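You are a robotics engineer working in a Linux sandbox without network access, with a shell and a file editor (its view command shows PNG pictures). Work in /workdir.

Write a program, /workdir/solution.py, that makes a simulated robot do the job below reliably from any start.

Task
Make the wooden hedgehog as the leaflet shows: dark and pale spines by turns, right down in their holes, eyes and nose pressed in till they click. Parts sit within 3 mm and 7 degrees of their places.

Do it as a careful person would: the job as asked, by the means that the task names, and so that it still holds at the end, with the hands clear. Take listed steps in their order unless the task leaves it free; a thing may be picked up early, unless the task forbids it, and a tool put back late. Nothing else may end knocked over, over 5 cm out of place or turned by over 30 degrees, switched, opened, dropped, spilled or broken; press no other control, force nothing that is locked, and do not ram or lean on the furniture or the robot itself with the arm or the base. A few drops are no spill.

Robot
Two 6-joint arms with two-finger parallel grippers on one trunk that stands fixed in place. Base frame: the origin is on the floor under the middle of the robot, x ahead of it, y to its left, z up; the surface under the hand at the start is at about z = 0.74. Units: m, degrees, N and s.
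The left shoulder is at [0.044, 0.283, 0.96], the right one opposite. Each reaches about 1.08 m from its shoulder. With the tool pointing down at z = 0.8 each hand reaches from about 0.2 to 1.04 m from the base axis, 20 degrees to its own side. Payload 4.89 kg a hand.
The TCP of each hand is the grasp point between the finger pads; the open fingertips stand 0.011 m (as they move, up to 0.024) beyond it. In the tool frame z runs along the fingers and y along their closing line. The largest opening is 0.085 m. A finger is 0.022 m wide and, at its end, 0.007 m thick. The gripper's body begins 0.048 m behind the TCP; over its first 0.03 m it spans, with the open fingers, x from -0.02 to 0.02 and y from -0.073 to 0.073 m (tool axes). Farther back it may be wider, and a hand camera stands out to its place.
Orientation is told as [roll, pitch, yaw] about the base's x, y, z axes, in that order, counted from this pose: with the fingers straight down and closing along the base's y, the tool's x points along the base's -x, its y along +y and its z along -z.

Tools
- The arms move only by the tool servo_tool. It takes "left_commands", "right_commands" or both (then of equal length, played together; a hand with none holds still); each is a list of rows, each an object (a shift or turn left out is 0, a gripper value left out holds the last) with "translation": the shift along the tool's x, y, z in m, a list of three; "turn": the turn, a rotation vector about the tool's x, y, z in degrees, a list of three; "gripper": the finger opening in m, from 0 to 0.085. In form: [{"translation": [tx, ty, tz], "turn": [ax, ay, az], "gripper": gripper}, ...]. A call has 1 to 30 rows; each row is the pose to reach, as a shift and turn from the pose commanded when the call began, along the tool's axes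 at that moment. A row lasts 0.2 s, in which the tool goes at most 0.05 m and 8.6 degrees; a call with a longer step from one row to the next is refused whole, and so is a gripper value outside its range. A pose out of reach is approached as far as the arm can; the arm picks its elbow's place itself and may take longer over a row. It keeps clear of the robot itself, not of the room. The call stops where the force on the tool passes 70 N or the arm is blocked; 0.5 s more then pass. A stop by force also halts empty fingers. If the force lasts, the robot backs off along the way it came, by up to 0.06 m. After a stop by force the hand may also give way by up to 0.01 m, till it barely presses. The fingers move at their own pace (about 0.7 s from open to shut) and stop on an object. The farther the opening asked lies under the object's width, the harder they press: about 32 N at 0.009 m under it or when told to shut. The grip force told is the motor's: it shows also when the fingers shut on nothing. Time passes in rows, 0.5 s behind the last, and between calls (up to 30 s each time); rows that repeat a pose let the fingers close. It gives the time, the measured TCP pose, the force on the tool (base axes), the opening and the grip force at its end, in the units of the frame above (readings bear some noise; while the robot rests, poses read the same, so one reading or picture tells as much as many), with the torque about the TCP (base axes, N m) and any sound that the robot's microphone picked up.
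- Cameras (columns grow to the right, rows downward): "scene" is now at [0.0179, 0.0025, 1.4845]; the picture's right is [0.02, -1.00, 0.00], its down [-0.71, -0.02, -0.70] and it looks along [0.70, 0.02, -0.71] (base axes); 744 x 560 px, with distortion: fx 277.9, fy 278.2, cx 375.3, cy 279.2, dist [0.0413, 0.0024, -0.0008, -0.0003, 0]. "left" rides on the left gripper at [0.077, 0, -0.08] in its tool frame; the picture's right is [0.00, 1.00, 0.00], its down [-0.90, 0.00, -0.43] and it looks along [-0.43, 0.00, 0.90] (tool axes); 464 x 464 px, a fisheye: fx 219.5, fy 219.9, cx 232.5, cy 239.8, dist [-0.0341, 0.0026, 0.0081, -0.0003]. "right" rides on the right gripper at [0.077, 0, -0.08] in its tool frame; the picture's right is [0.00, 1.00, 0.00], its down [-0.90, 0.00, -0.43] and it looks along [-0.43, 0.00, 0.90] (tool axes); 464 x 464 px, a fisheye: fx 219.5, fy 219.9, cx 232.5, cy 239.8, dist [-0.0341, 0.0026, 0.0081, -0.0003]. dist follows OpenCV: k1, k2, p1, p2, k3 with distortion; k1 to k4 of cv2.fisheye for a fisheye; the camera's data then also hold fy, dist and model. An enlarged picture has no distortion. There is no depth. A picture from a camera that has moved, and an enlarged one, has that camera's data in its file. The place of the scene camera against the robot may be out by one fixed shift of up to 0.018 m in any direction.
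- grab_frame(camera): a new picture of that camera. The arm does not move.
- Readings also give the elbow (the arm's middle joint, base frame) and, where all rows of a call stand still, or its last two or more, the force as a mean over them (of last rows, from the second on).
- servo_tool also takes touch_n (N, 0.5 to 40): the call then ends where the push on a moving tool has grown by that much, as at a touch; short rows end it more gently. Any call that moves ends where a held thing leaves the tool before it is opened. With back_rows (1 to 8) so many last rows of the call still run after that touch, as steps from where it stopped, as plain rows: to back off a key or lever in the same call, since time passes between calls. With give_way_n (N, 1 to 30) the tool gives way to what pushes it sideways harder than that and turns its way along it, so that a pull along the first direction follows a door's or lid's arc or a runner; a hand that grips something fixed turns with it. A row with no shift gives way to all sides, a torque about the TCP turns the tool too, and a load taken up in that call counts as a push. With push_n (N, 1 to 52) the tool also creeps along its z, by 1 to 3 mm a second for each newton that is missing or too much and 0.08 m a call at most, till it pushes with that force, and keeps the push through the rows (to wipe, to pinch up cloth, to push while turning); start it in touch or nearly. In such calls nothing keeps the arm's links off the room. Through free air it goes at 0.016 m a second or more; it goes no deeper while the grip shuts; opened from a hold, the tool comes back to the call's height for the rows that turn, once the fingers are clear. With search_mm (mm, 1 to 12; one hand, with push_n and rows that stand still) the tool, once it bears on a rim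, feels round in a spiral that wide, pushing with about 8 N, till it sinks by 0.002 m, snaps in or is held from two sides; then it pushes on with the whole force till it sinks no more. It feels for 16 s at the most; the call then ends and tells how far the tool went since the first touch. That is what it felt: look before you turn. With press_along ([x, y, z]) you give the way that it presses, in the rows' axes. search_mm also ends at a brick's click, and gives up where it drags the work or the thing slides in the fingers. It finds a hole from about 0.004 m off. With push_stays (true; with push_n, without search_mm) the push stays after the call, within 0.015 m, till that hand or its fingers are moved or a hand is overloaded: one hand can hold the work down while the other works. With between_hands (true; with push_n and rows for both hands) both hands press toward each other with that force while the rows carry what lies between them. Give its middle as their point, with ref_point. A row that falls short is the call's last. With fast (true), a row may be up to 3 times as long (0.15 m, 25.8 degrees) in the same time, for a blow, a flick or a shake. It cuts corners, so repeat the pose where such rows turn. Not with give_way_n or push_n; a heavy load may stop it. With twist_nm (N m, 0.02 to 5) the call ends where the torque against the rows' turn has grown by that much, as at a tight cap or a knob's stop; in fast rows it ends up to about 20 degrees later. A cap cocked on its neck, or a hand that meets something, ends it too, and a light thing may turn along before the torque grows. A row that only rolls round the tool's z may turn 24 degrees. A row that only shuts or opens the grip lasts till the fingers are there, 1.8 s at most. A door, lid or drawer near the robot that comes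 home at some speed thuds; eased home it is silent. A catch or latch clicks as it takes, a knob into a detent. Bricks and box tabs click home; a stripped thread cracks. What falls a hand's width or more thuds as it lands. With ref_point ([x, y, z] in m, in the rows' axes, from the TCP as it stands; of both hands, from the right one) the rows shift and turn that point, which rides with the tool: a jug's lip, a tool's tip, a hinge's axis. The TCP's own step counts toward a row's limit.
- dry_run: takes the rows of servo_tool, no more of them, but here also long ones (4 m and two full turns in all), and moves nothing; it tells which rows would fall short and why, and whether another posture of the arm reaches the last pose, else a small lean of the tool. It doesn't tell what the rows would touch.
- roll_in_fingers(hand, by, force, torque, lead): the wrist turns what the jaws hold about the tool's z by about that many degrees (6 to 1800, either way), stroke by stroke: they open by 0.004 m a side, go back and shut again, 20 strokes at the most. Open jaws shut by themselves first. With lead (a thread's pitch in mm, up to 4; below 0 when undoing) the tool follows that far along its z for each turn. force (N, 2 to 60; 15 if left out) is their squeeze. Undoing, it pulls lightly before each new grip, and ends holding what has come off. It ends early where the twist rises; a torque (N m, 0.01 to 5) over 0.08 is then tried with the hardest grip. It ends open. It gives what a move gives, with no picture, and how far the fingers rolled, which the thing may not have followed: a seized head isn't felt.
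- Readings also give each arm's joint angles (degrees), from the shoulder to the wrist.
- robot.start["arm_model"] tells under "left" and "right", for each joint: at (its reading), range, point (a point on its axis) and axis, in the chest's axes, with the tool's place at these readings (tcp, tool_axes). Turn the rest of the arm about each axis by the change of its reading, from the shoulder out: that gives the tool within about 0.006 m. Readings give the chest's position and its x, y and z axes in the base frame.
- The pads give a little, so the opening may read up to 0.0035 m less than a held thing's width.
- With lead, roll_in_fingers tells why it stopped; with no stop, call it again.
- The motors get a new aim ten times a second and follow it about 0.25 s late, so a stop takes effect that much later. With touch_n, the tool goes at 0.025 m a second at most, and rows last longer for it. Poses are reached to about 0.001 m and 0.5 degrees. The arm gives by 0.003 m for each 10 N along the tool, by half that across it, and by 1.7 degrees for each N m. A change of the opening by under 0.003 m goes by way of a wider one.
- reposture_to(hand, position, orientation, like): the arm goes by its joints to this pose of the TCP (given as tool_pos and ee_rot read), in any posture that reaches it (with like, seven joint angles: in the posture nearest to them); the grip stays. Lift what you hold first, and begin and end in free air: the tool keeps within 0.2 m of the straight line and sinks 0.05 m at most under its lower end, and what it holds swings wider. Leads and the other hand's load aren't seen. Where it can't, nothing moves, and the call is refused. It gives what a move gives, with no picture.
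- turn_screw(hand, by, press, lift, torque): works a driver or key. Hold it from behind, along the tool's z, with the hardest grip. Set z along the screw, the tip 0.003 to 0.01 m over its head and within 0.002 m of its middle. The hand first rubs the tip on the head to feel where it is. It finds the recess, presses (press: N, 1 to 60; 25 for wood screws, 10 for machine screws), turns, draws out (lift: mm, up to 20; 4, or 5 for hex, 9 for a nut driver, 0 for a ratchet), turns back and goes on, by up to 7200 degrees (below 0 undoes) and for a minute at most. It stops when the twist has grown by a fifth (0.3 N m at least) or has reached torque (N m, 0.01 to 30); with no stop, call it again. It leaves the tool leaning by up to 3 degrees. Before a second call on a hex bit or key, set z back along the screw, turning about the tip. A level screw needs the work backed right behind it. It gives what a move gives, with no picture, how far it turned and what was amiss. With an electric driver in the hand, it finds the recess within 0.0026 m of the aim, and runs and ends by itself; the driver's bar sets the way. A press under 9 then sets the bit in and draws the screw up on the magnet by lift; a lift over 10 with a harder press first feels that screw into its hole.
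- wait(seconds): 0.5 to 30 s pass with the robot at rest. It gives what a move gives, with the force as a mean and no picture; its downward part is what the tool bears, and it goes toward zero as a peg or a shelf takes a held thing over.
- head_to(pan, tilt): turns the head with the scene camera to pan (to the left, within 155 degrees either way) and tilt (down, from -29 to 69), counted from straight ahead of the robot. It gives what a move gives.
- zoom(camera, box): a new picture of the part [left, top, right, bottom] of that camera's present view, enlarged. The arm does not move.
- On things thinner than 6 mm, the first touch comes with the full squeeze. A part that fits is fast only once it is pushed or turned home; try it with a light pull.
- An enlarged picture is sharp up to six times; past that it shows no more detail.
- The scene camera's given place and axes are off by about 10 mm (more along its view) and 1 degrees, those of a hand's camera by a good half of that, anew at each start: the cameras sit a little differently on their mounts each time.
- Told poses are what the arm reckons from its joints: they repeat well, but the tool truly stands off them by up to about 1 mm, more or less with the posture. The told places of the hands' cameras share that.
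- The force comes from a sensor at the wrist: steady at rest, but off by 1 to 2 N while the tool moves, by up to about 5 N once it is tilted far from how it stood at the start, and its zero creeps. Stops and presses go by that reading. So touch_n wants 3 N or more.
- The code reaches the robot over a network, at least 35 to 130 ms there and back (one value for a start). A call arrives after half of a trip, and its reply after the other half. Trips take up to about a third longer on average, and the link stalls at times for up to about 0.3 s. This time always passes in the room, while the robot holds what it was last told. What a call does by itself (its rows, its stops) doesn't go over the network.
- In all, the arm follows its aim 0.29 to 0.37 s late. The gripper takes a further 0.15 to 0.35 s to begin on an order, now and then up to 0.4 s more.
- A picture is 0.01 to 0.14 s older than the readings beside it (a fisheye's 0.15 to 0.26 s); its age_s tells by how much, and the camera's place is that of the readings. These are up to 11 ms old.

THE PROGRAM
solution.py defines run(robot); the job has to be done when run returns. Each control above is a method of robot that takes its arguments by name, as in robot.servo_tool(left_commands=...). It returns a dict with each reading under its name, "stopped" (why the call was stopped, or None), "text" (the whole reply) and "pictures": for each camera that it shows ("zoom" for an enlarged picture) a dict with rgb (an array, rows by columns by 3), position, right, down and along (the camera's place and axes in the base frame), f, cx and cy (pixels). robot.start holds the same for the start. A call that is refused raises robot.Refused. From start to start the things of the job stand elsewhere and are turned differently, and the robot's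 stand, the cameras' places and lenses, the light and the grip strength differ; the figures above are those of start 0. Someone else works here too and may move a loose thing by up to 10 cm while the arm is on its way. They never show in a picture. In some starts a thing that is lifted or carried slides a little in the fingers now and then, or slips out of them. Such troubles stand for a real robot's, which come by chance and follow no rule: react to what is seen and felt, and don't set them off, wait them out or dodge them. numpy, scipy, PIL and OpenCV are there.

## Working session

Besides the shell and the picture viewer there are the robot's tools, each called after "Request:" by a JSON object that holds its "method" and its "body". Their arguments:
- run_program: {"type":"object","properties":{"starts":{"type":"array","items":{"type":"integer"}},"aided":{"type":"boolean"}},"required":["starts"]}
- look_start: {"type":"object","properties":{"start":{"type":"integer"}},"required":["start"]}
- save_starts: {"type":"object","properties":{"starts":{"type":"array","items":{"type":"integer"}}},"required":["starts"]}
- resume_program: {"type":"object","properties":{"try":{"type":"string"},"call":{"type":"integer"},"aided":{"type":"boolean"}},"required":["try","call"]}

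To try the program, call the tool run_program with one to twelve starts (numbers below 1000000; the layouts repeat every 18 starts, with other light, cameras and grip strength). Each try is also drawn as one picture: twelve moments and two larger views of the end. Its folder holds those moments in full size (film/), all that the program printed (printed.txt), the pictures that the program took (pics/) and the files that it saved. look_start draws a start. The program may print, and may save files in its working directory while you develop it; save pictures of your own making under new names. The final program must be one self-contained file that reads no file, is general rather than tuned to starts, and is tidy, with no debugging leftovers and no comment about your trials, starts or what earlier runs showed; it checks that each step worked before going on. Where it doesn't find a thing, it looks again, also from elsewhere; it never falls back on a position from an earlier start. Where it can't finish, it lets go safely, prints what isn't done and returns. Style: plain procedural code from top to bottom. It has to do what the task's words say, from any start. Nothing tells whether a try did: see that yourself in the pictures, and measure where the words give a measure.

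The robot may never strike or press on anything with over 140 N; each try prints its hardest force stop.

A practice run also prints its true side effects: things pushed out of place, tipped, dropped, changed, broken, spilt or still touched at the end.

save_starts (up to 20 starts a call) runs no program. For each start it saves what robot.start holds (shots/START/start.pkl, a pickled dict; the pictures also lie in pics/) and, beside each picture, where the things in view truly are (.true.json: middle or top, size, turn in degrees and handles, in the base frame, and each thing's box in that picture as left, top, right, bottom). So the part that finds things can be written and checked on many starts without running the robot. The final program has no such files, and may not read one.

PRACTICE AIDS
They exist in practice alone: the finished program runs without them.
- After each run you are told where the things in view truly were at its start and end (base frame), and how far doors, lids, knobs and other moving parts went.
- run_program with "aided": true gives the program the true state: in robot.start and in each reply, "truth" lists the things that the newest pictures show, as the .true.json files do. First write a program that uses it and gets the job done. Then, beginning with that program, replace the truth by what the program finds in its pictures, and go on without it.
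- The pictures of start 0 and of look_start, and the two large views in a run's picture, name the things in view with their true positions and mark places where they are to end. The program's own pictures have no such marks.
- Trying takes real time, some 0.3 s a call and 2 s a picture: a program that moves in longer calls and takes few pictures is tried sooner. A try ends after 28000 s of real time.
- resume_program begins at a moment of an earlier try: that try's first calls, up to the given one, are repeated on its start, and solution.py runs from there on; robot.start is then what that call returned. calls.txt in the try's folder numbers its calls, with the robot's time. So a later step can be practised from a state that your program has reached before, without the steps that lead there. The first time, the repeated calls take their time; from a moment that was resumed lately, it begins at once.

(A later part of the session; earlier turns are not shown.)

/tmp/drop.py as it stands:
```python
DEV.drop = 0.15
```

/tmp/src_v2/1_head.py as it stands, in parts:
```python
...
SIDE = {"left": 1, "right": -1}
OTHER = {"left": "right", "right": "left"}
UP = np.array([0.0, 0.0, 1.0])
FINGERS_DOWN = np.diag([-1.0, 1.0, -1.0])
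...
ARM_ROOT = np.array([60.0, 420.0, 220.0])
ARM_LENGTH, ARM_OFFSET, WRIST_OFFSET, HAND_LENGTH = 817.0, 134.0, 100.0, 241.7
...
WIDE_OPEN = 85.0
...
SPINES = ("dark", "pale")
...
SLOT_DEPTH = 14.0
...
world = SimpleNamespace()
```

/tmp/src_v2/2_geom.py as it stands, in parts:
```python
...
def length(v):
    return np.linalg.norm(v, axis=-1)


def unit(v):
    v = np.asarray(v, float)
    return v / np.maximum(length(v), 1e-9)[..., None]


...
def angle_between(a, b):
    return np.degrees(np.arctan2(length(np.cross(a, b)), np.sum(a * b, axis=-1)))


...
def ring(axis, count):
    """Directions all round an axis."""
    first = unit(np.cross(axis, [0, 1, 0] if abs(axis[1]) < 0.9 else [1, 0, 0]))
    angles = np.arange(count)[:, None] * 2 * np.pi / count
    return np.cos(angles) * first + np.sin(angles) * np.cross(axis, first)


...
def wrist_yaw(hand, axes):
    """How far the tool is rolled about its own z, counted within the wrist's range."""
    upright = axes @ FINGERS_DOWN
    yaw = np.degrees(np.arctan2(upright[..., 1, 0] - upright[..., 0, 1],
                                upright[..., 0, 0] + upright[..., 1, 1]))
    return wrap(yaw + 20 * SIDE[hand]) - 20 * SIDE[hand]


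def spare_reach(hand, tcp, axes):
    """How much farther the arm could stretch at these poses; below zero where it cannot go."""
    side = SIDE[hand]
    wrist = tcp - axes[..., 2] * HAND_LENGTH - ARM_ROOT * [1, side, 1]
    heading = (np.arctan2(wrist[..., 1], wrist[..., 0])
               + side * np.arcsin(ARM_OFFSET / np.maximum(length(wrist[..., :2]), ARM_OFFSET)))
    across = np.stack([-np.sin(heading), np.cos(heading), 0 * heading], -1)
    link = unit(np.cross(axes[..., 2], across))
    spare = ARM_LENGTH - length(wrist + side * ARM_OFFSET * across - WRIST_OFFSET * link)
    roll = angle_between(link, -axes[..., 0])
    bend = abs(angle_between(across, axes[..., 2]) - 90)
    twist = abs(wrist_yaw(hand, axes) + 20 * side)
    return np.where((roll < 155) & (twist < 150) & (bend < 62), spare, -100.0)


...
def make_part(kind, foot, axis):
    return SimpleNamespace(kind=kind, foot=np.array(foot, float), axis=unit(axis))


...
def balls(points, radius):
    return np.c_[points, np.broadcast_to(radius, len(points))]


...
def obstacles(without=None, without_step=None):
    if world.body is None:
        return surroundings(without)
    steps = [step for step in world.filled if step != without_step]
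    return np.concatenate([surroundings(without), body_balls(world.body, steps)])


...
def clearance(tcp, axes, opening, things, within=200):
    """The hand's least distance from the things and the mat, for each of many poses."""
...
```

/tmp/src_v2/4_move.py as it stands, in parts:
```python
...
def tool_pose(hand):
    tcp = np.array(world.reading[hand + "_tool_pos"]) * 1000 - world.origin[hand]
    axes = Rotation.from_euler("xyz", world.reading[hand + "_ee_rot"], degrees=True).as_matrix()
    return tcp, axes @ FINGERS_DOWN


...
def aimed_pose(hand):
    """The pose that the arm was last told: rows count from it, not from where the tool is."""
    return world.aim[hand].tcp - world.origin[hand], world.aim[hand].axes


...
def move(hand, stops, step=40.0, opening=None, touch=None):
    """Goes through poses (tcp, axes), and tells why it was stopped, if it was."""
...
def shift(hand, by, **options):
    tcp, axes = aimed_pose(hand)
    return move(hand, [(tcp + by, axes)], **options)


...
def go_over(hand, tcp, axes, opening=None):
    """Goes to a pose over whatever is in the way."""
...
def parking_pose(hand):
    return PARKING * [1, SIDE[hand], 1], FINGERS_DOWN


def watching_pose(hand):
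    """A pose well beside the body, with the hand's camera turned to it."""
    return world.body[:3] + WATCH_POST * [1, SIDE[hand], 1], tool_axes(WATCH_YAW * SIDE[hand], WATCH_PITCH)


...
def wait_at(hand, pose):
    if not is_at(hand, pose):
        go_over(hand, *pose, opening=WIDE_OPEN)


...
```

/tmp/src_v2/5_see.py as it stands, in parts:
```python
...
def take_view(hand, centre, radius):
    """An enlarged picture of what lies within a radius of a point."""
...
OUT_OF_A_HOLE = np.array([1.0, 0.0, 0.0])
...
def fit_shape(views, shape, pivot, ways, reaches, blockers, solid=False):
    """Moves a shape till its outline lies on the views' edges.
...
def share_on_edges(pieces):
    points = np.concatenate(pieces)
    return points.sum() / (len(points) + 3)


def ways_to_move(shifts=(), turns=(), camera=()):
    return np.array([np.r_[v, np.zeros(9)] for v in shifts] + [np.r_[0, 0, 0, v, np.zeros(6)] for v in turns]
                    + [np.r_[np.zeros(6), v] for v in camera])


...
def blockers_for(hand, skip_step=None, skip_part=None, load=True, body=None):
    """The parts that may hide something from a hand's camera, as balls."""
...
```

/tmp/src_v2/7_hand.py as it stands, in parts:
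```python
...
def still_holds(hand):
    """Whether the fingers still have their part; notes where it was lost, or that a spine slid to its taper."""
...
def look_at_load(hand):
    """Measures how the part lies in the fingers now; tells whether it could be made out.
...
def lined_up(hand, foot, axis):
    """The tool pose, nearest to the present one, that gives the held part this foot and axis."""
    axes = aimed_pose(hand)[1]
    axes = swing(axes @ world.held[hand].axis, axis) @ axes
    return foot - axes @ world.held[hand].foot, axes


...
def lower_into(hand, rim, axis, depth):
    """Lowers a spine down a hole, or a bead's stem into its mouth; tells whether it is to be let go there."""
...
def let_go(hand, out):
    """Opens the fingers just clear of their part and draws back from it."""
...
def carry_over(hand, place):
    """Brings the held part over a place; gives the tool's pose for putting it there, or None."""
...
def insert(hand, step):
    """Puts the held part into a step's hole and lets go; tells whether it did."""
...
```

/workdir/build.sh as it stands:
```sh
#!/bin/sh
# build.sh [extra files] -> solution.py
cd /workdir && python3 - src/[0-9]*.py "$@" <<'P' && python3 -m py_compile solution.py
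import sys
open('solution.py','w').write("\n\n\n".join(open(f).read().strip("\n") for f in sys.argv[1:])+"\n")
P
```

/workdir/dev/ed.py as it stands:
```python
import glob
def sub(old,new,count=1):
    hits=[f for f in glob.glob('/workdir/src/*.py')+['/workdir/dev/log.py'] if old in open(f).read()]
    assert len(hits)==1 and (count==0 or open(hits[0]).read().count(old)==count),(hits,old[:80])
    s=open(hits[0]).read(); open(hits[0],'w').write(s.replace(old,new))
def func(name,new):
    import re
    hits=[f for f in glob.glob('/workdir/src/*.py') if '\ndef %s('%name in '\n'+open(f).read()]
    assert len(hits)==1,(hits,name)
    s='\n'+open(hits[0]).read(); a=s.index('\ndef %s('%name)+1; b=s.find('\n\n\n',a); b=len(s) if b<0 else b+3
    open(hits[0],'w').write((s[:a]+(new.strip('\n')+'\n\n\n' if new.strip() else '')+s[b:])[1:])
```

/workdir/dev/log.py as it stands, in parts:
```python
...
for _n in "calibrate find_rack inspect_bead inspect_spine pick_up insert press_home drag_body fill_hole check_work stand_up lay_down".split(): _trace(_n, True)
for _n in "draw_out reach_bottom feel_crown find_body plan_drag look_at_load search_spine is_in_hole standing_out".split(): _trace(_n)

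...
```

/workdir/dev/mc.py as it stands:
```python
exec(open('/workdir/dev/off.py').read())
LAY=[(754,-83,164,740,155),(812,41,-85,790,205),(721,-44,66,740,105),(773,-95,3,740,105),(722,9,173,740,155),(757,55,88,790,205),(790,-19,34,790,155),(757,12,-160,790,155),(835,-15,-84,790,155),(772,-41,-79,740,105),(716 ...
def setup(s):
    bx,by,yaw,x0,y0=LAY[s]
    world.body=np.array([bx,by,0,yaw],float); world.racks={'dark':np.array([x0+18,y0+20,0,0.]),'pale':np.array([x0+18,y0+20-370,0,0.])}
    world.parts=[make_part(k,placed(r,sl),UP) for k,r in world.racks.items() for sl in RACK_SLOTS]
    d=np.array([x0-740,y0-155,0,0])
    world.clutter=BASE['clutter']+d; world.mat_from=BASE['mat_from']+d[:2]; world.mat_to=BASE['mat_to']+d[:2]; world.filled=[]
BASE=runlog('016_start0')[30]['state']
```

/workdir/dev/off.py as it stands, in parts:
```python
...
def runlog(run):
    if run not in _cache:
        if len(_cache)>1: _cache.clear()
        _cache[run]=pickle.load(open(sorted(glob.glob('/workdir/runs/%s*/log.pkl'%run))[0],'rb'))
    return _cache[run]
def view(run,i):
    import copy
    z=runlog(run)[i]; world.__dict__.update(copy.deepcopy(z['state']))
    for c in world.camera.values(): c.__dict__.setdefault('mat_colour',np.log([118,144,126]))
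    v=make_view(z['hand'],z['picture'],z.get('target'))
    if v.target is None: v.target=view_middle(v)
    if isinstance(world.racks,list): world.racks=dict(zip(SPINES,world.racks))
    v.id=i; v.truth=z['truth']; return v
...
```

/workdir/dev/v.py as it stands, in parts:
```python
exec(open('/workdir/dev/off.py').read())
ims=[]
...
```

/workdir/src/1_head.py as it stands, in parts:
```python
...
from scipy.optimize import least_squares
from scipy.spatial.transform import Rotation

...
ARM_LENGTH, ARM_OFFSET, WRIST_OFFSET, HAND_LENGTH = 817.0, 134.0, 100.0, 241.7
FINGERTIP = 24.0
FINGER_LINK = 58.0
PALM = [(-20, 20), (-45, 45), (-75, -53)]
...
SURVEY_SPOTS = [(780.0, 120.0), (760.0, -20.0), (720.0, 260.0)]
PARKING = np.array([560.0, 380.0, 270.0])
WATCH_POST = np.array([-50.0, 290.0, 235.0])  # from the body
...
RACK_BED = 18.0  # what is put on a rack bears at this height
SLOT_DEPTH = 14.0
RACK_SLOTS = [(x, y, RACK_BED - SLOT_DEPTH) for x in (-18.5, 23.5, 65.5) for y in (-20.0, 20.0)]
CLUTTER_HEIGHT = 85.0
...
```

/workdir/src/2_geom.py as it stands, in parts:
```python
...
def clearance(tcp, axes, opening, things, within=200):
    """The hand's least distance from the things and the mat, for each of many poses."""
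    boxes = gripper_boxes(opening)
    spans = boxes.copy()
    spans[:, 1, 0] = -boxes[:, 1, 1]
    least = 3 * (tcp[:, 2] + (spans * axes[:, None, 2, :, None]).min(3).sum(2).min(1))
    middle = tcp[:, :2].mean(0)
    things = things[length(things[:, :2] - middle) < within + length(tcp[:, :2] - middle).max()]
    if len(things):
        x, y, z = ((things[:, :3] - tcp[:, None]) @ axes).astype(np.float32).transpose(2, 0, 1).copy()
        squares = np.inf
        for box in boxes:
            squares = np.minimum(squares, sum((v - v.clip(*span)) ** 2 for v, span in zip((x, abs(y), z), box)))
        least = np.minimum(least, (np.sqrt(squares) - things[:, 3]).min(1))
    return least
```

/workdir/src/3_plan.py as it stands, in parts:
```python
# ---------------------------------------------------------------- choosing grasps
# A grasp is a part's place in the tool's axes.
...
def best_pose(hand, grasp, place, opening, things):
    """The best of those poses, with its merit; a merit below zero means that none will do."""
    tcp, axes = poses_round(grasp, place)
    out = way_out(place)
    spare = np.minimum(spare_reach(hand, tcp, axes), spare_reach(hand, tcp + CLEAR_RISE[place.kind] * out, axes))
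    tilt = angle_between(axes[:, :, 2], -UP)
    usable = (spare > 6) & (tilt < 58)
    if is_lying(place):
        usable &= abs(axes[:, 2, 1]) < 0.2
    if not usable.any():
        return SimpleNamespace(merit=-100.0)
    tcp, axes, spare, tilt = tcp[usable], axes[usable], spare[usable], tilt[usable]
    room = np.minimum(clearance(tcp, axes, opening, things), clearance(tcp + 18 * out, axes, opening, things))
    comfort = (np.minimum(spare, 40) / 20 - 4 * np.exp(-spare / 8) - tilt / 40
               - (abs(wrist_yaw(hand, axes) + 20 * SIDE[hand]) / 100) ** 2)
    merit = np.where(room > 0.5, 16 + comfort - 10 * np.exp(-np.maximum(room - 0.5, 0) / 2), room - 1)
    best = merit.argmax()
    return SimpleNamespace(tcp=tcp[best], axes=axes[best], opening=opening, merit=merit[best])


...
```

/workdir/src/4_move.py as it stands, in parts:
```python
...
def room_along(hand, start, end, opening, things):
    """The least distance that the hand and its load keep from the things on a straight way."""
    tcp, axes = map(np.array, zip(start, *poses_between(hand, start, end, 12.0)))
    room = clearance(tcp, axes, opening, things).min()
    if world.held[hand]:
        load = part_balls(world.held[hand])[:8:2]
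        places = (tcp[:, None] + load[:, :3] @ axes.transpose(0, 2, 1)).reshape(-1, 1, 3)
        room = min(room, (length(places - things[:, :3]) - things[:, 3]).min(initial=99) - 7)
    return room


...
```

View /tmp/m.png

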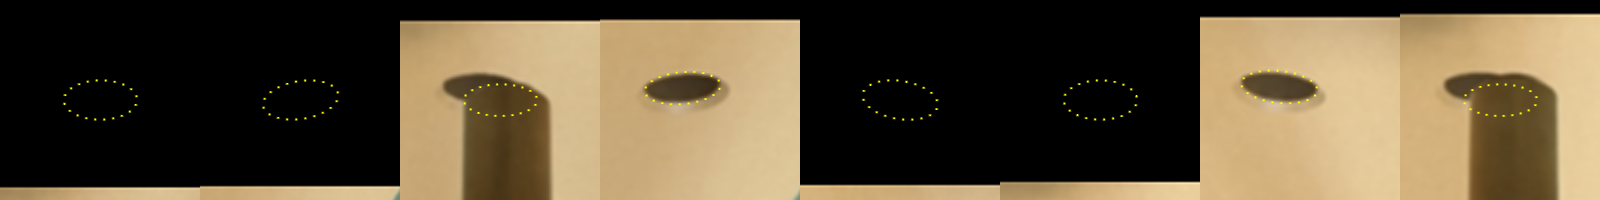

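```bash
cd /workdir && awk '$1>=1159 && $1<=1204' runs/030_start233/log.txt | cut -c1-230; echo; awk '$1>=795 && $1<=840' runs/030_start233/log.txt | cut -c1-200; echo;  awk '$1>=936 && $1<=946' runs/030_start233/log.txt | cut -c1-200; echo; awk '$1>=290 && $1<=312' runs/030_start233/log.txt | cut -c1-200
```

```text
1159    search_spine (v189,v190) pale -> (pale[689.0 -120.7 5.7][-45.9 -44.1],0.93)
1159    fit_part (v189,v190) (pale[687.9 -121.6 6.4][-45.6 -44.4],0.92,0.98) by [-1.2 -0.7 1.5] ERR [-1.4 -0.7 0.4] tilt 90/90
1159   inspect_spine -> pale[687.9 -121.6 6.0][-45.6 -44.4]
1159   >pick_up left pale[687.9 -121.6 6.0][-45.6 -44.4] -> pale[790.1 -225.4 32.0][0.0 0.0] gpale[-4.3 0.0 25.0][-35.0 0.0] R[0.0 55.0 -135.6] m27.6
1175    fit_part (v191) (pale[688.6 -120.1 6.0][-45.3 -44.7],0.84,0.98) by [0.7 1.6 0.0] ERR [-0.6 0.7 0.0] tilt 90/90
1177    move left [675.9 -132.8 23.6] R[-0.3 54.9 -135.6] off [0.1 -0.1 -0.3] 0.29 F [-2.2 -2.3 -4.3] w 22.00  
1178    fingers 0 -> 11.70 F [-2.2 -2.5 -4.2] 26.70 
1180   pick_up -> True
1180   >stand_up left pale[790.1 -225.4 32.0][0.0 0.0]
1186    move left [684.6 -141.3 115.0] R[18.1 50.0 -114.8] off [-88.0 84.1 -17.1] 135.98 F [-1.9 -2.4 -4.1] w 11.70 the arm fell short left hand out of reach, approached as far as the arm can: row 4 (row 4: the arm would meet the 
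1186   stand_up -> False
1186   >stand_up left pale[789.8 -265.4 32.0][0.0 0.0]
1188    move left [684.6 -141.3 115.1] R[18.1 50.0 -114.8] off [-92.8 111.8 -17.0] 108.39 F [-2.4 -2.7 -4.2] w 11.70 the arm fell short left hand out of reach, approached as far as the arm can: row 2 (row 2: the arm would meet the
1188   stand_up -> False
1188   >stand_up left pale[790.1 -225.4 32.0][0.0 0.0]
1189    move left [684.6 -141.3 115.1] R[18.1 50.0 -114.8] off [-88.0 84.1 -17.0] 135.98 F [-2.3 -2.5 -4.1] w 11.70 the arm fell short left hand out of reach, approached as far as the arm can: row 2 (row 2: the arm would meet the 
1189   stand_up -> False
1189   >lay_down left [708.8 -139.8 52.4] R[0.0 0.0 0.0]
1201    move left [708.5 -140.1 55.9] R[0.2 0.0 -0.2] off [-0.3 -0.3 7.9] 0.28 F [-0.4 -1.4 -0.1] w 11.70 stopped in row 8 (left hand): the force on the tool changed  
1202    fingers 16.50 -> 16.50 F [-0.4 -1.8 -0.4] 0.10 
1204   lay_down -> True

 795    search_spine (v137,v138) dark -> (dark[707.7 -141.6 5.1][45.6 -44.4],0.90)
 795    fit_part (v137,v138) (dark[706.4 -140.4 5.1][45.4 -44.6],0.73,0.91) by [-1.2 1.3 -0.1] ERR [-1.3 0.4 -1.0] tilt 90/90
 795   inspect_spine -> dark[706.4 -140.4 6.0][45.4 -44.6]
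 795   >pick_up right dark[706.4 -140.4 6.0][45.4 -44.6] -> dark[874.8 145.7 32.0][0.0 0.0] gdark[-3.8 0.0 24.6][-42.0 0.0] R[0.0 48.0 -44.6] m27.3
 805    fit_part (v139) (dark[707.3 -142.3 6.0][45.5 -44.5],0.88,0.92) by [0.9 -2.0 0.0] ERR [-0.4 -1.5 0.0] tilt 90/90
 807    move right [718.8 -153.5 25.1] R[-0.1 48.0 -44.7] off [0.3 -0.2 -0.2] 0.07 F [-0.3 1.8 1.1] w 22.00  
 808    fingers 0 -> 11.70 F [-0.8 1.6 1.4] 26.80 
 811   pick_up -> True
 811   >stand_up right dark[874.8 145.7 32.0][0.0 0.0]
 822     fit_part (v140) (dark[876.0 144.2 65.0][-0.1 0.5],0.93,0.94) by [0.7 -2.0 0.3] ERR [0.0 -1.7 0.2] tilt 1/1
 822     fit_part (v140) (dark[876.2 144.2 64.9][-0.2 0.5],0.93,0.89) by [0.2 0.0 -0.1] ERR [0.1 -1.7 0.1] tilt 1/1
 822    look_at_load right -> True
 825    move right [855.7 146.5 60.6] R[0.8 -42.0 -0.7] off [0.5 -0.8 2.7] 0.28 F [-0.6 -0.2 5.0] w 11.70  
 828    move right [855.6 146.0 59.9] R[0.8 -41.9 -0.8] off [1.0 -0.5 2.0] 0.27 F [-0.3 -0.1 3.7] w 11.70  
 830     move right [855.8 147.4 57.5] R[0.9 -42.5 -0.9] off [1.2 0.9 12.1] 0.79 F [0.3 -3.6 2.4] w 11.70  
 831     move right [856.2 147.7 56.9] R[0.8 -42.5 -0.9] off [1.6 1.2 13.5] 0.81 F [-0.8 -4.4 1.8] w 11.70  
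 832     move right [856.0 147.9 56.7] R[1.0 -42.7 -0.9] off [1.4 1.4 15.3] 0.97 F [0.3 -4.5 1.2] w 11.70 the arm fell short 
 832    reach_bottom right [874.2 145.0 18.0] [0.0 0.0 1.0] 14.00 [0.3 0.9 0.8] -> False
 833     move right [856.2 147.9 56.7] R[1.0 -42.4 -0.9] off [0.2 0.0 -4.0] 0.30 F [-0.1 -2.5 1.0] w 11.70 the arm fell short 
 834     move right [855.8 147.5 58.4] R[1.0 -42.4 -0.9] off [-0.2 -0.4 -5.3] 0.30 F [0.1 -1.5 -0.8] w 11.70 the arm fell short 
 836     move right [855.6 146.4 60.4] R[1.0 -42.1 -0.8] off [-0.4 -1.5 -6.3] 0.61 F [0.2 0.6 -0.5] w 11.70 the arm fell short 
 838    draw_out right [0.0 0.0 1.0] [0.3 0.9 0.8] -> True
 840     fit_part (v141) (dark[875.0 145.9 64.6][1.9 3.0],0.93,0.90) by [-0.9 -1.4 -0.3] ERR [0.4 -1.6 -0.1] tilt 4/5
 840     fit_part (v141) (dark[875.1 145.9 64.6][2.4 3.0],0.93,0.91) by [-0.1 -0.0 0.0] ERR [0.5 -1.6 -0.1] tilt 4/5
 840    look_at_load right -> True

 936    search_spine (v150,v151) dark -> (dark[708.0 -141.4 5.1][44.7 -45.3],0.91)
 936    fit_part (v150,v151) (dark[706.7 -140.1 4.9][44.6 -45.4],0.73,0.93) by [-1.3 1.4 -0.6] ERR [-1.1 0.6 -1.1] tilt 90/90
 936   inspect_spine -> dark[706.7 -140.1 6.0][44.6 -45.4]
 936   >pick_up right dark[706.7 -140.1 6.0][44.6 -45.4] -> dark[832.8 145.9 32.0][0.0 0.0] gdark[-3.8 0.0 24.6][-42.0 0.0] R[0.0 48.0 -45.4] m27.1
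 945    fit_part (v152) (dark[704.1 -142.1 6.0][41.9 -48.1],0.00,0.19) by [-1.6 -1.1 0.0] ERR [-56.0 16.3 0.0] tilt 90/90
 945   pick_up -> False

 290   fit_body (v55) -> ([820.9 -71.3 -0.2 202.9],0.99) [821.0 -70.0 30.0 -157.0 0.0]
 290   fit_body (v55) -> ([820.9 -71.3 -0.2 202.9],0.99) [821.0 -70.0 30.0 -157.0 0.0]
 290  find_body right -> True
 290  plan_drag (.,.,.) () -> (ahead,right,right,right,right,right,right,right)
 290  >drag_body (ahead,right,right,right,right,right,right,right) (.,.,.)
 302   fit_body (v56) -> ([820.6 -71.2 0.5 202.9],0.96) [821.0 -70.0 30.0 -157.0 0.0]
 305   move right [886.4 -43.9 54.5] R[-0.0 -9.8 23.0] off [0.4 -0.3 0.4] 0.25 F [-0.6 0.1 0.7] w 26.40  
 306   fingers 12.00 -> 15.60 F [0.1 0.2 0.1] 8.40 
 308   move right [896.7 -39.5 54.7] R[0.0 -9.7 23.0] off [-0.4 -0.5 0.6] 0.33 F [-2.4 -1.2 0.4] w 15.60  
 309   fingers 26.00 -> 26.40 F [-0.6 -0.3 0.1] 0.00 
 310  drag_body -> True
```

```bash
cd /workdir && grep -h -o "the arm would meet.*" -r runs/0[23]*/log.txt | sort | uniq -c; grep -l "would meet" runs/0[123]*/log.txt; grep -c "fell short" runs/0[23]*/log.txt | grep -v ":0"; python3 - <<'E'
import cv2,glob,numpy as np
fs=[glob.glob('/workdir/shots/%d/pics/*scene.png'%s)[0] for s in (0,5,9,13)]
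cv2.imwrite('/tmp/m.png',np.vstack([np.hstack([cv2.imread(f)[:400] for f in fs[i:i+2]]) for i in (0,2)]))
E
```

```text
      2 the arm would meet the oth
      4 the arm would meet the other
runs/021_start1/log.txt
runs/023_start108/log.txt
runs/029_start216/log.txt
runs/030_start233/log.txt
runs/021_start1/log.txt:1
runs/021_start15/log.txt:1
runs/021_start2/log.txt:2
runs/021_start5/log.txt:1
runs/023_start108/log.txt:1
runs/023_start122/log.txt:5
runs/029_start216/log.txt:1
runs/030_start233/log.txt:12
```

View /tmp/m.png

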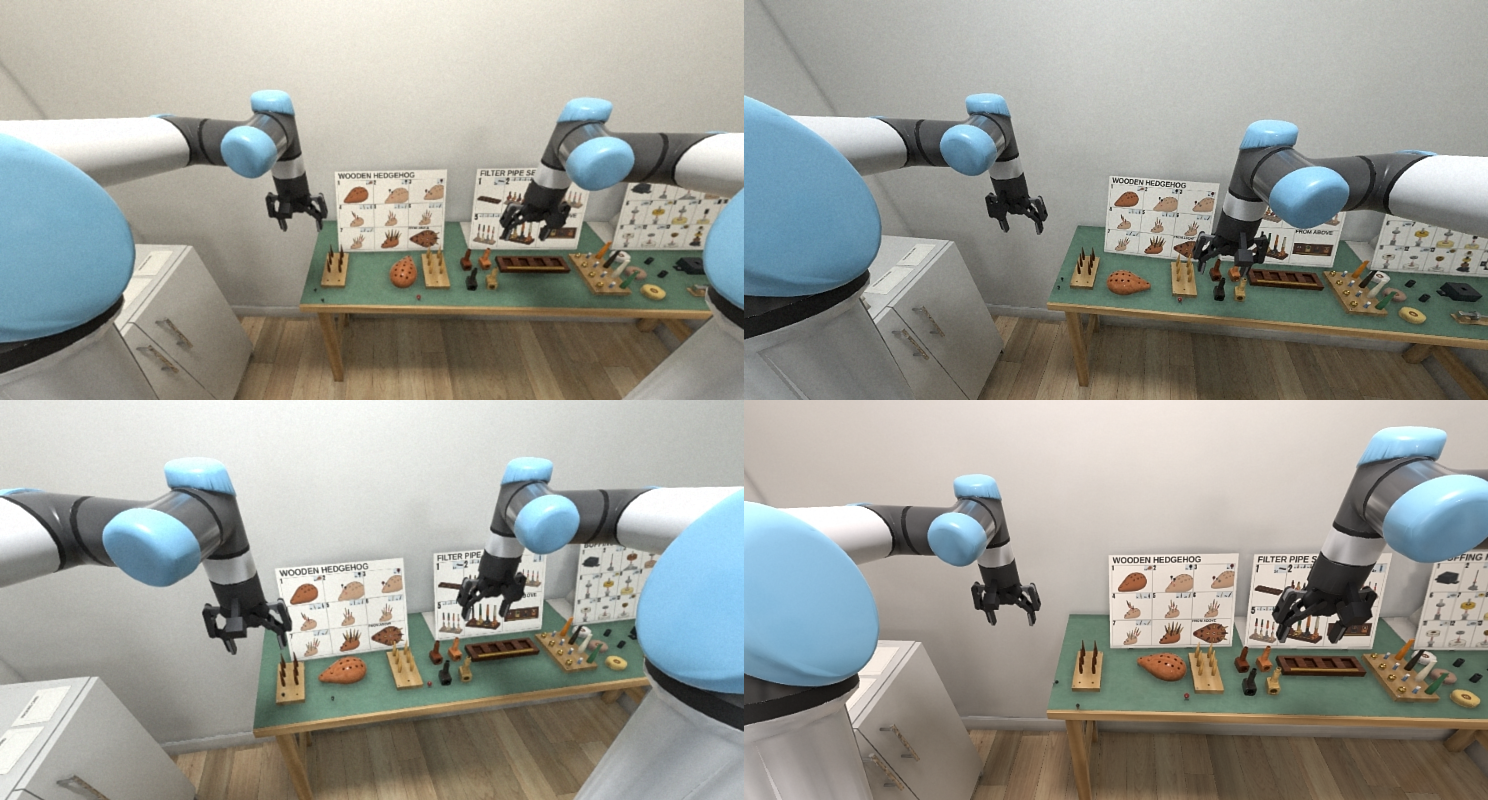

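```bash
cd /workdir && for r in 029_start216 023_start108 023_start122; do echo == $r; grep -B2 -A1 "fell short" runs/$r/log.txt | cut -c1-210 | head -14; done; sed -n 45,75p src/5_see.py
```

```text
== 029_start216
 126   pick_up -> True
 126   >insert right 0
 129    move left [640.7 282.5 250.1] R[-13.2 -18.3 -42.9] off [-62.7 75.8 15.1] 38.97 F [-0.9 1.0 -0.3] w 84.80 the arm fell short left hand out of reach, approached as far as the arm can: row 10 (row 10: the 
 132    fit_body (v22) -> ([753.4 -83.4 0.3 163.9],0.99) [754.0 -83.0 30.0 164.0 0.0]
== 023_start108
 115   pick_up -> True
 115   >insert right 0
 118    move left [640.3 284.2 250.7] R[-13.4 -18.0 -42.6] off [-64.3 75.9 15.7] 39.36 F [0.1 0.2 -0.4] w 85.20 the arm fell short left hand out of reach, approached as far as the arm can: row 11 (row 11: the a
 121    fit_body (v22) -> ([754.6 -81.5 0.2 164.1],0.99) [754.0 -83.0 30.0 164.0 0.0]
== 023_start122
 202     fit_part (v42,v44) (eye[750.9 -18.3 65.9][-1.7 -13.2],0.85,0.67) by [-0.7 0.4 -0.5] ERR [0.0 -0.4 1.0] tilt 13/13
 202    look_at_load right -> True
 203    move right [767.1 -20.5 81.6] R[6.8 -26.9 160.8] off [-2.3 -3.6 18.7] 7.42 F [-0.5 -0.5 -1.1] w 10.40 the arm fell short right hand out of reach, approached as far as the arm can: row 2 (row 2: joint 3 
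 204    move right [764.8 -21.0 78.2] R[8.3 -26.5 160.1] off [-4.6 -4.0 6.3] 6.03 F [1.5 -1.1 -2.1] w 10.40 the arm fell short right hand out of reach, approached as far as the arm can: row 2 (row 2: joint 3 at
 206    move right [764.3 -20.8 77.0] R[8.9 -26.1 159.8] off [-4.2 -4.1 14.1] 5.44 F [0.3 -0.5 -0.9] w 10.40 the arm fell short right hand out of reach, approached as far as the arm can: row 2 (row 2: joint 3 a
 207    move right [762.8 -21.3 75.4] R[9.8 -25.9 159.4] off [-5.7 -4.6 3.5] 4.62 F [0.4 -1.4 -1.3] w 10.40 the arm fell short right hand out of reach, approached as far as the arm can: row 1 (row 1: joint 3 at
 208    move right [761.9 -21.1 74.7] R[10.3 -25.7 159.2] off [-5.8 -5.1 11.8] 4.16 F [-0.1 -0.1 -1.1] w 10.40  right hand out of reach, approached as far as the arm can: row 2 (row 2: joint 3 at its end (1 is 
 209    fingers 16.50 -> 16.00 F [-0.3 0.0 -0.8] 0.00 
 211    move right [760.2 -23.3 102.4] R[10.1 -25.2 159.2] off [-7.5 -7.3 11.5] 4.36 F [0.6 -0.3 -0.7] w 16.00 the arm fell short 
 211   insert -> True
def paint(view, image, cloud, value):
    """Fills the part of a picture that a convex cloud of points takes up."""
    cv2.fillConvexPoly(image, cv2.convexHull(np.rint(project(view, cloud)).astype(np.int32)), value)


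def blot_out(view, hand):
    """Marks where a hand's fingers and palm hide the view."""
    tcp, axes = tool_pose(hand)
    half = opening_of(hand) / 2
    paint(view, view.clear, tcp + grid(*PALM) @ axes.T, 0)
    for (x, y, z), side in product(gripper_boxes(2 * half)[:7], (-1, 1)):
        paint(view, view.clear, tcp + grid(x, [side * (half - 0.8), side * (y[1] + 1)], z) @ axes.T, 0)


def make_view(hand, picture, target):
    """A picture with its camera, its colours told against the mat's, and where the fingers hide it."""
    view = SimpleNamespace(hand=hand, target=target, nudge=np.zeros(6), f=picture["f"],
                           centre=np.array([picture["cx"], picture["cy"]]),
                           place=np.array(picture["position"]) * 1000,
                           axes=np.c_[picture["right"], picture["down"], picture["along"]],
                           rgb=cv2.GaussianBlur(picture["rgb"].astype(np.float32), (0, 0), 0.8))
    colours = np.log(view.rgb + 8)
    greenish = (colours @ [-1, 2, -1] > 0.25) & (colours @ [0, 1, -1] > 0)
    if greenish.mean() > 0.1:
        world.camera[hand].mat_colour = np.median(colours[greenish], axis=0)
    red, green, blue = (colours - world.camera[hand].mat_colour).astype(np.float32).transpose(2, 0, 1).copy()
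    view.warmth, view.yellow, view.light = red - green, green - blue, green
    view.clear = np.zeros(green.shape, np.uint8)
    view.clear[2:-2, 2:-2] = 1
    blot_out(view, hand)
    return view
```

```bash
cd /workdir && cat > /tmp/e.py <<'E'
exec(open('/workdir/dev/ed.py').read())
func('spare_reach','''
def wrist_joints(hand, tcp, axes):
    """The places of the wrist's three joints at these poses, from the hand back to the forearm."""
    side = SIDE[hand]
    outer = tcp - axes[..., 2] * HAND_LENGTH
    level = (outer - ARM_ROOT * [1, side, 1])[..., :2]
    heading = (np.arctan2(level[..., 1], level[..., 0])
               + side * np.arcsin(ARM_OFFSET / np.maximum(length(level), ARM_OFFSET)))
    across = np.stack([-np.sin(heading), np.cos(heading), 0 * heading], -1)
    middle = outer - WRIST_OFFSET * unit(np.cross(axes[..., 2], across))
    return outer, middle, middle + side * ARM_OFFSET * across


def spare_reach(hand, tcp, axes):
    """How much farther the arm could stretch at these poses; below zero where it cannot go."""
    side = SIDE[hand]
    outer, middle, inner = wrist_joints(hand, tcp, axes)
    spare = ARM_LENGTH - length(inner - ARM_ROOT * [1, side, 1])
    roll = angle_between(outer - middle, -axes[..., 0])
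    bend = abs(angle_between(inner - middle, axes[..., 2]) - 90)
    twist = abs(wrist_yaw(hand, axes) + 20 * side)
    return np.where((roll < 155) & (twist < 150) & (bend < 62) & (-side * outer[..., 1] < CROSSING), spare, -100.0)
''')
sub('''# ---------------------------------------------------------------- choosing grasps''','''# ---------------------------------------------------------------- choosing grasps''')
s=open('/workdir/src/2_geom.py').read().rstrip('\n')
s+='''


def arm_clearance(hand, tcp, axes, things):
    """The least distance of the wrist and the forearm from tall things and the mat, for each of many poses."""
    outer, middle, inner = wrist_joints(hand, tcp, axes)
    forearm = inner + (ARM_ROOT * [1, SIDE[hand], 1] - inner) / 4
    links = np.linspace([outer, middle, inner], [middle, inner, forearm], 4).reshape(-1, len(tcp), 3)
    tall = things[things[:, 2] > 50]
    gaps = cdist(links.reshape(-1, 3), tall[:, :3]) - tall[:, 3]
    return np.minimum(gaps.min(1, initial=999).reshape(-1, len(tcp)), links[..., 2]).min(0) - ARM_RADIUS
'''
open('/workdir/src/2_geom.py','w').write(s)
sub('from scipy.spatial.transform import Rotation','from scipy.spatial.distance import cdist\nfrom scipy.spatial.transform import Rotation')
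sub('FINGERTIP = 24.0\n','ARM_RADIUS = 52.0\nCROSSING = 280.0  # how far a wrist may go onto the other arm\'s side\nFINGERTIP = 24.0\n')
sub('PARKING = np.array([560.0, 380.0, 270.0])','PARKING = np.array([560.0, 450.0, 270.0])')
sub('''        usable &= abs(axes[:, 2, 1]) < 0.2
    if not usable.any():''','''        usable &= abs(axes[:, 2, 1]) < 0.2
    if usable.any():
        usable[usable] = arm_clearance(hand, tcp[usable], axes[usable], things) > 12
    if not usable.any():''')
sub('''    room = clearance(tcp, axes, opening, things).min()
''','''    room = min(clearance(tcp, axes, opening, things).min(), arm_clearance(hand, tcp, axes, things).min())
''')
sub('"""The least distance that the hand and its load keep from the things on a straight way."""','"""The least distance that the arm, the hand and its load keep from the things on a straight way."""')
func('travel','''
def make_way(hand, poses):
    """Takes an idle hand clear of the other one at these poses: to watch if there is room, else to park."""
    pose = parking_pose(hand)
    if len(world.calibrated) == 2:
        tcp, axes = map(np.array, zip(*poses))
        post, post_axes = watching_pose(hand)
        watcher = balls(post - np.arange(30, 400, 50)[:, None] * post_axes[:, 2], 65)
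        if min(SIDE[hand] * (post - tcp)[:, 1]) > 150 and clearance(tcp, axes, WIDE_OPEN, watcher, 999).min() > 20:
            pose = post, post_axes
    wait_at(hand, pose)


def travel(hand, tcp, axes, opening=None):
    """Goes to a pose, with the other hand out of the way; tells why it was stopped, if it was."""
    make_way(OTHER[hand], [aimed_pose(hand), (tcp, axes)])
    stopped = go_over(hand, tcp, axes, opening)
    make_way(OTHER[hand], [aimed_pose(hand)])
    return stopped
''')
func('stand_up','''
def find_slot(hand, rim):
    """The middle of a rack's slot near this point, as the hand's camera sees it."""
    shape = [(rim + SLOT_RADIUS * ring(UP, 48), OUT_OF_A_HOLE)]
    motion, pieces = fit_shape([take_view(hand, rim, 30)], shape, rim, ways_to_move(np.eye(3)[:2] * 3), (5, 2, 1),
                               blockers_for(hand))
    return rim + motion[:3] * (share_on_edges(pieces) > 0.6)


def stand_up(hand, place):
    """Stands the held spine in a rack's slot, or the held bead on the mat; tells whether it did."""
    pose = carry_over(hand, place)
    if pose is None:
        return False
    depth = SLOT_DEPTH if place.kind in SPINES else 0
    rim = find_slot(hand, place.foot + UP * depth) if depth else place.foot
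    for aside in (0, 2, -2):
        move(hand, [lined_up(hand, rim + UP * 19, UP)], step=20)
        if not still_holds(hand):
            break
        look_at_load(hand)
        if not depth:
            move(hand, [lined_up(hand, rim + UP * rise, UP) for rise in (4, 2, 1, 0, -1)], step=4, touch=4)
        if not depth or lower_into(hand, rim + np.cross(pose.axes[:, 1], UP) * aside, UP, depth):
            let_go(hand, UP)
            world.parts.insert(0, make_part(place.kind, rim - UP * depth, UP))
            return True
        if not still_holds(hand):
            break
    shift(hand, UP * 60, step=15)
    return False
''')
sub('SLOT_DEPTH = 14.0\n','SLOT_RADIUS, SLOT_DEPTH = 4.3, 14.0\n')
sub('for _n in "draw_out','for _n in "find_slot draw_out')
E
python3 /tmp/e.py && cat > /tmp/i4.py <<'E'
exec(open('/workdir/dev/off.py').read())
v=view('030_start233',140)
R=Rotation.from_euler('xyz',[0.8,-42.5,-0.9],degrees=True).as_matrix()@FINGERS_DOWN
for z in (80,60,57): print(z,arm_clearance('right',np.array([[856,147.5,z]]),R[None],obstacles()), wrist_joints('right',np.array([856,147.5,z]),R))
# all logged poses
for run in ('030_start233','030_start232','030_start229'):
    out=[]
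    for i,z in enumerate(runlog(run)):
        world.__dict__.update(z['state']); 
        if world.body is None: continue
        h=z['hand']; p,A=tool_pose(h); c=arm_clearance(h,p[None],A[None],obstacles())[0]
        if c<90: out.append((i,z['tag'],round(c)))
    print(run,out)
t=time.time(); O=obstacles()
for k in range(100): arm_clearance(h,np.repeat(p[None],40,0),np.repeat(A[None],40,0),O)
print((time.time()-t)*10,'ms',len(O),(O[:,2]>50).sum()); t=time.time()
for k in range(100): clearance(np.repeat(p[None],40,0),np.repeat(A[None],40,0),20,O)
print((time.time()-t)*10,'ms')
E
python3 /tmp/i4.py
```

```text
80 [29.3] (array([692.69, 146.69, 258.18]), array([626.17, 103.86, 197.02]), array([698.71,  -8.81, 197.02]))
60 [9.32] (array([692.69, 146.69, 238.18]), array([626.17, 103.86, 177.02]), array([698.71,  -8.81, 177.02]))
57 [6.33] (array([692.69, 146.69, 235.18]), array([626.17, 103.86, 174.02]), array([698.71,  -8.81, 174.02]))
030_start233 [(139, 'second_look', 87), (140, 'look_at_load', 32), (141, 'look_at_load', 33), (142, 'look_at_load', 22), (152, 'second_look', 87), (162, 'second_look', 61), (202, 'look_at_load', 78)]
030_start232 [(169, 'second_look', 88), (176, 'look_at_load', 82), (177, 'look_at_load', 83)]
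030_start229 [(98, 'second_look', 81)]
0.9954023361206055 ms 2096 674
1.0900568962097168 ms
```

```bash
cd /workdir && cat > /tmp/e.py <<'E'
exec(open('/workdir/dev/ed.py').read())
sub('ARM_RADIUS = 52.0','ARM_RADIUS = 62.0')
sub('    tall = things[things[:, 2] > 50]\n','    tall = things[things[:, 2] > links[..., 2].min() - 1.5 * ARM_RADIUS]\n')
sub('from tall things and the mat','from the things and the mat')
E
python3 /tmp/e.py && ./build.sh && python3 dev/lint.py; (OMP_NUM_THREADS=1 timeout 400 python3 /tmp/mc2.py 1 60 > /tmp/o1.txt 2>&1 &) ; OMP_NUM_THREADS=1 timeout 400 python3 /tmp/mc.py 2 50 12 | grep -E "NONE|Counter|Error"; cat /tmp/o1.txt
```

```text
no doc begin
no doc run
Counter({'body': 46, 'held': 24, 'filled': 15, 'parts': 13, 'racks': 12, 'origin': 11, 'reading': 8, 'camera': 8, 'not_home': 8, 'last_seen': 7, 'clicks': 6, 'robot': 5, 'aim': 5, 'setbacks': 4, 'calibrated': 4, 'given_up': 4, 'mat_from': 3, 'mat_to': 3, 'clutter': 3, 'foreign': 3, 'chance': 2})
2080 lines
Counter({3: 35, 2: 13, 1: 2})
10 14 pale [ 688. -123.] gap 9 lay24 stand28 in32 12s
7 9 pale [ 810. -162.] gap 40 lay26 in29 4s
14 5 dark [749. 116.] gap 7 lay25 stand28 in35 8s
10 14 pale [711.  82.] gap 5 lay25 stand28 in32 8s
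10 14 pale [ 732. -269.] gap 12 lay19 stand28 in32 8s
10 13 pale [ 795. -214.] gap 36 lay23 stand28 in32 7s
13 13 pale [ 804. -218.] gap 9 room NONE 10s
14 3 pale [ 713. -136.] gap 11 lay25 in28 3s
10 12 dark [751. 165.] gap 64 lay25 stand28 in34 11s
7 6 dark [674. 100.] gap 39 in28 4s
0 10 dark [800.  57.] gap 32 lay26 in29 5s
10 14 pale [ 743. -186.] gap 25 lay18 stand28 in32 12s
14 12 dark [680.  94.] gap 3 lay24 in28 11s
4 6 dark [723. 105.] gap 3 room NONE 11s
17 11 dark [805. 123.] gap 59 lay23 stand28 in35 10s
14 12 dark [691. 143.] gap 55 lay25 in28 11s
0 6 dark [755.  85.] gap 35 in28 0s
0 11 dark [823.  85.] gap 1 lay25 in28 10s
Counter({3: 8, 2: 6, 'NONE': 2, 1: 2})
```

```bash
cd /workdir && echo "DEV.drop = 0.2" > /tmp/drop.py && ./build.sh dev/log.py /tmp/drop.py
```

```text
(no output)
```

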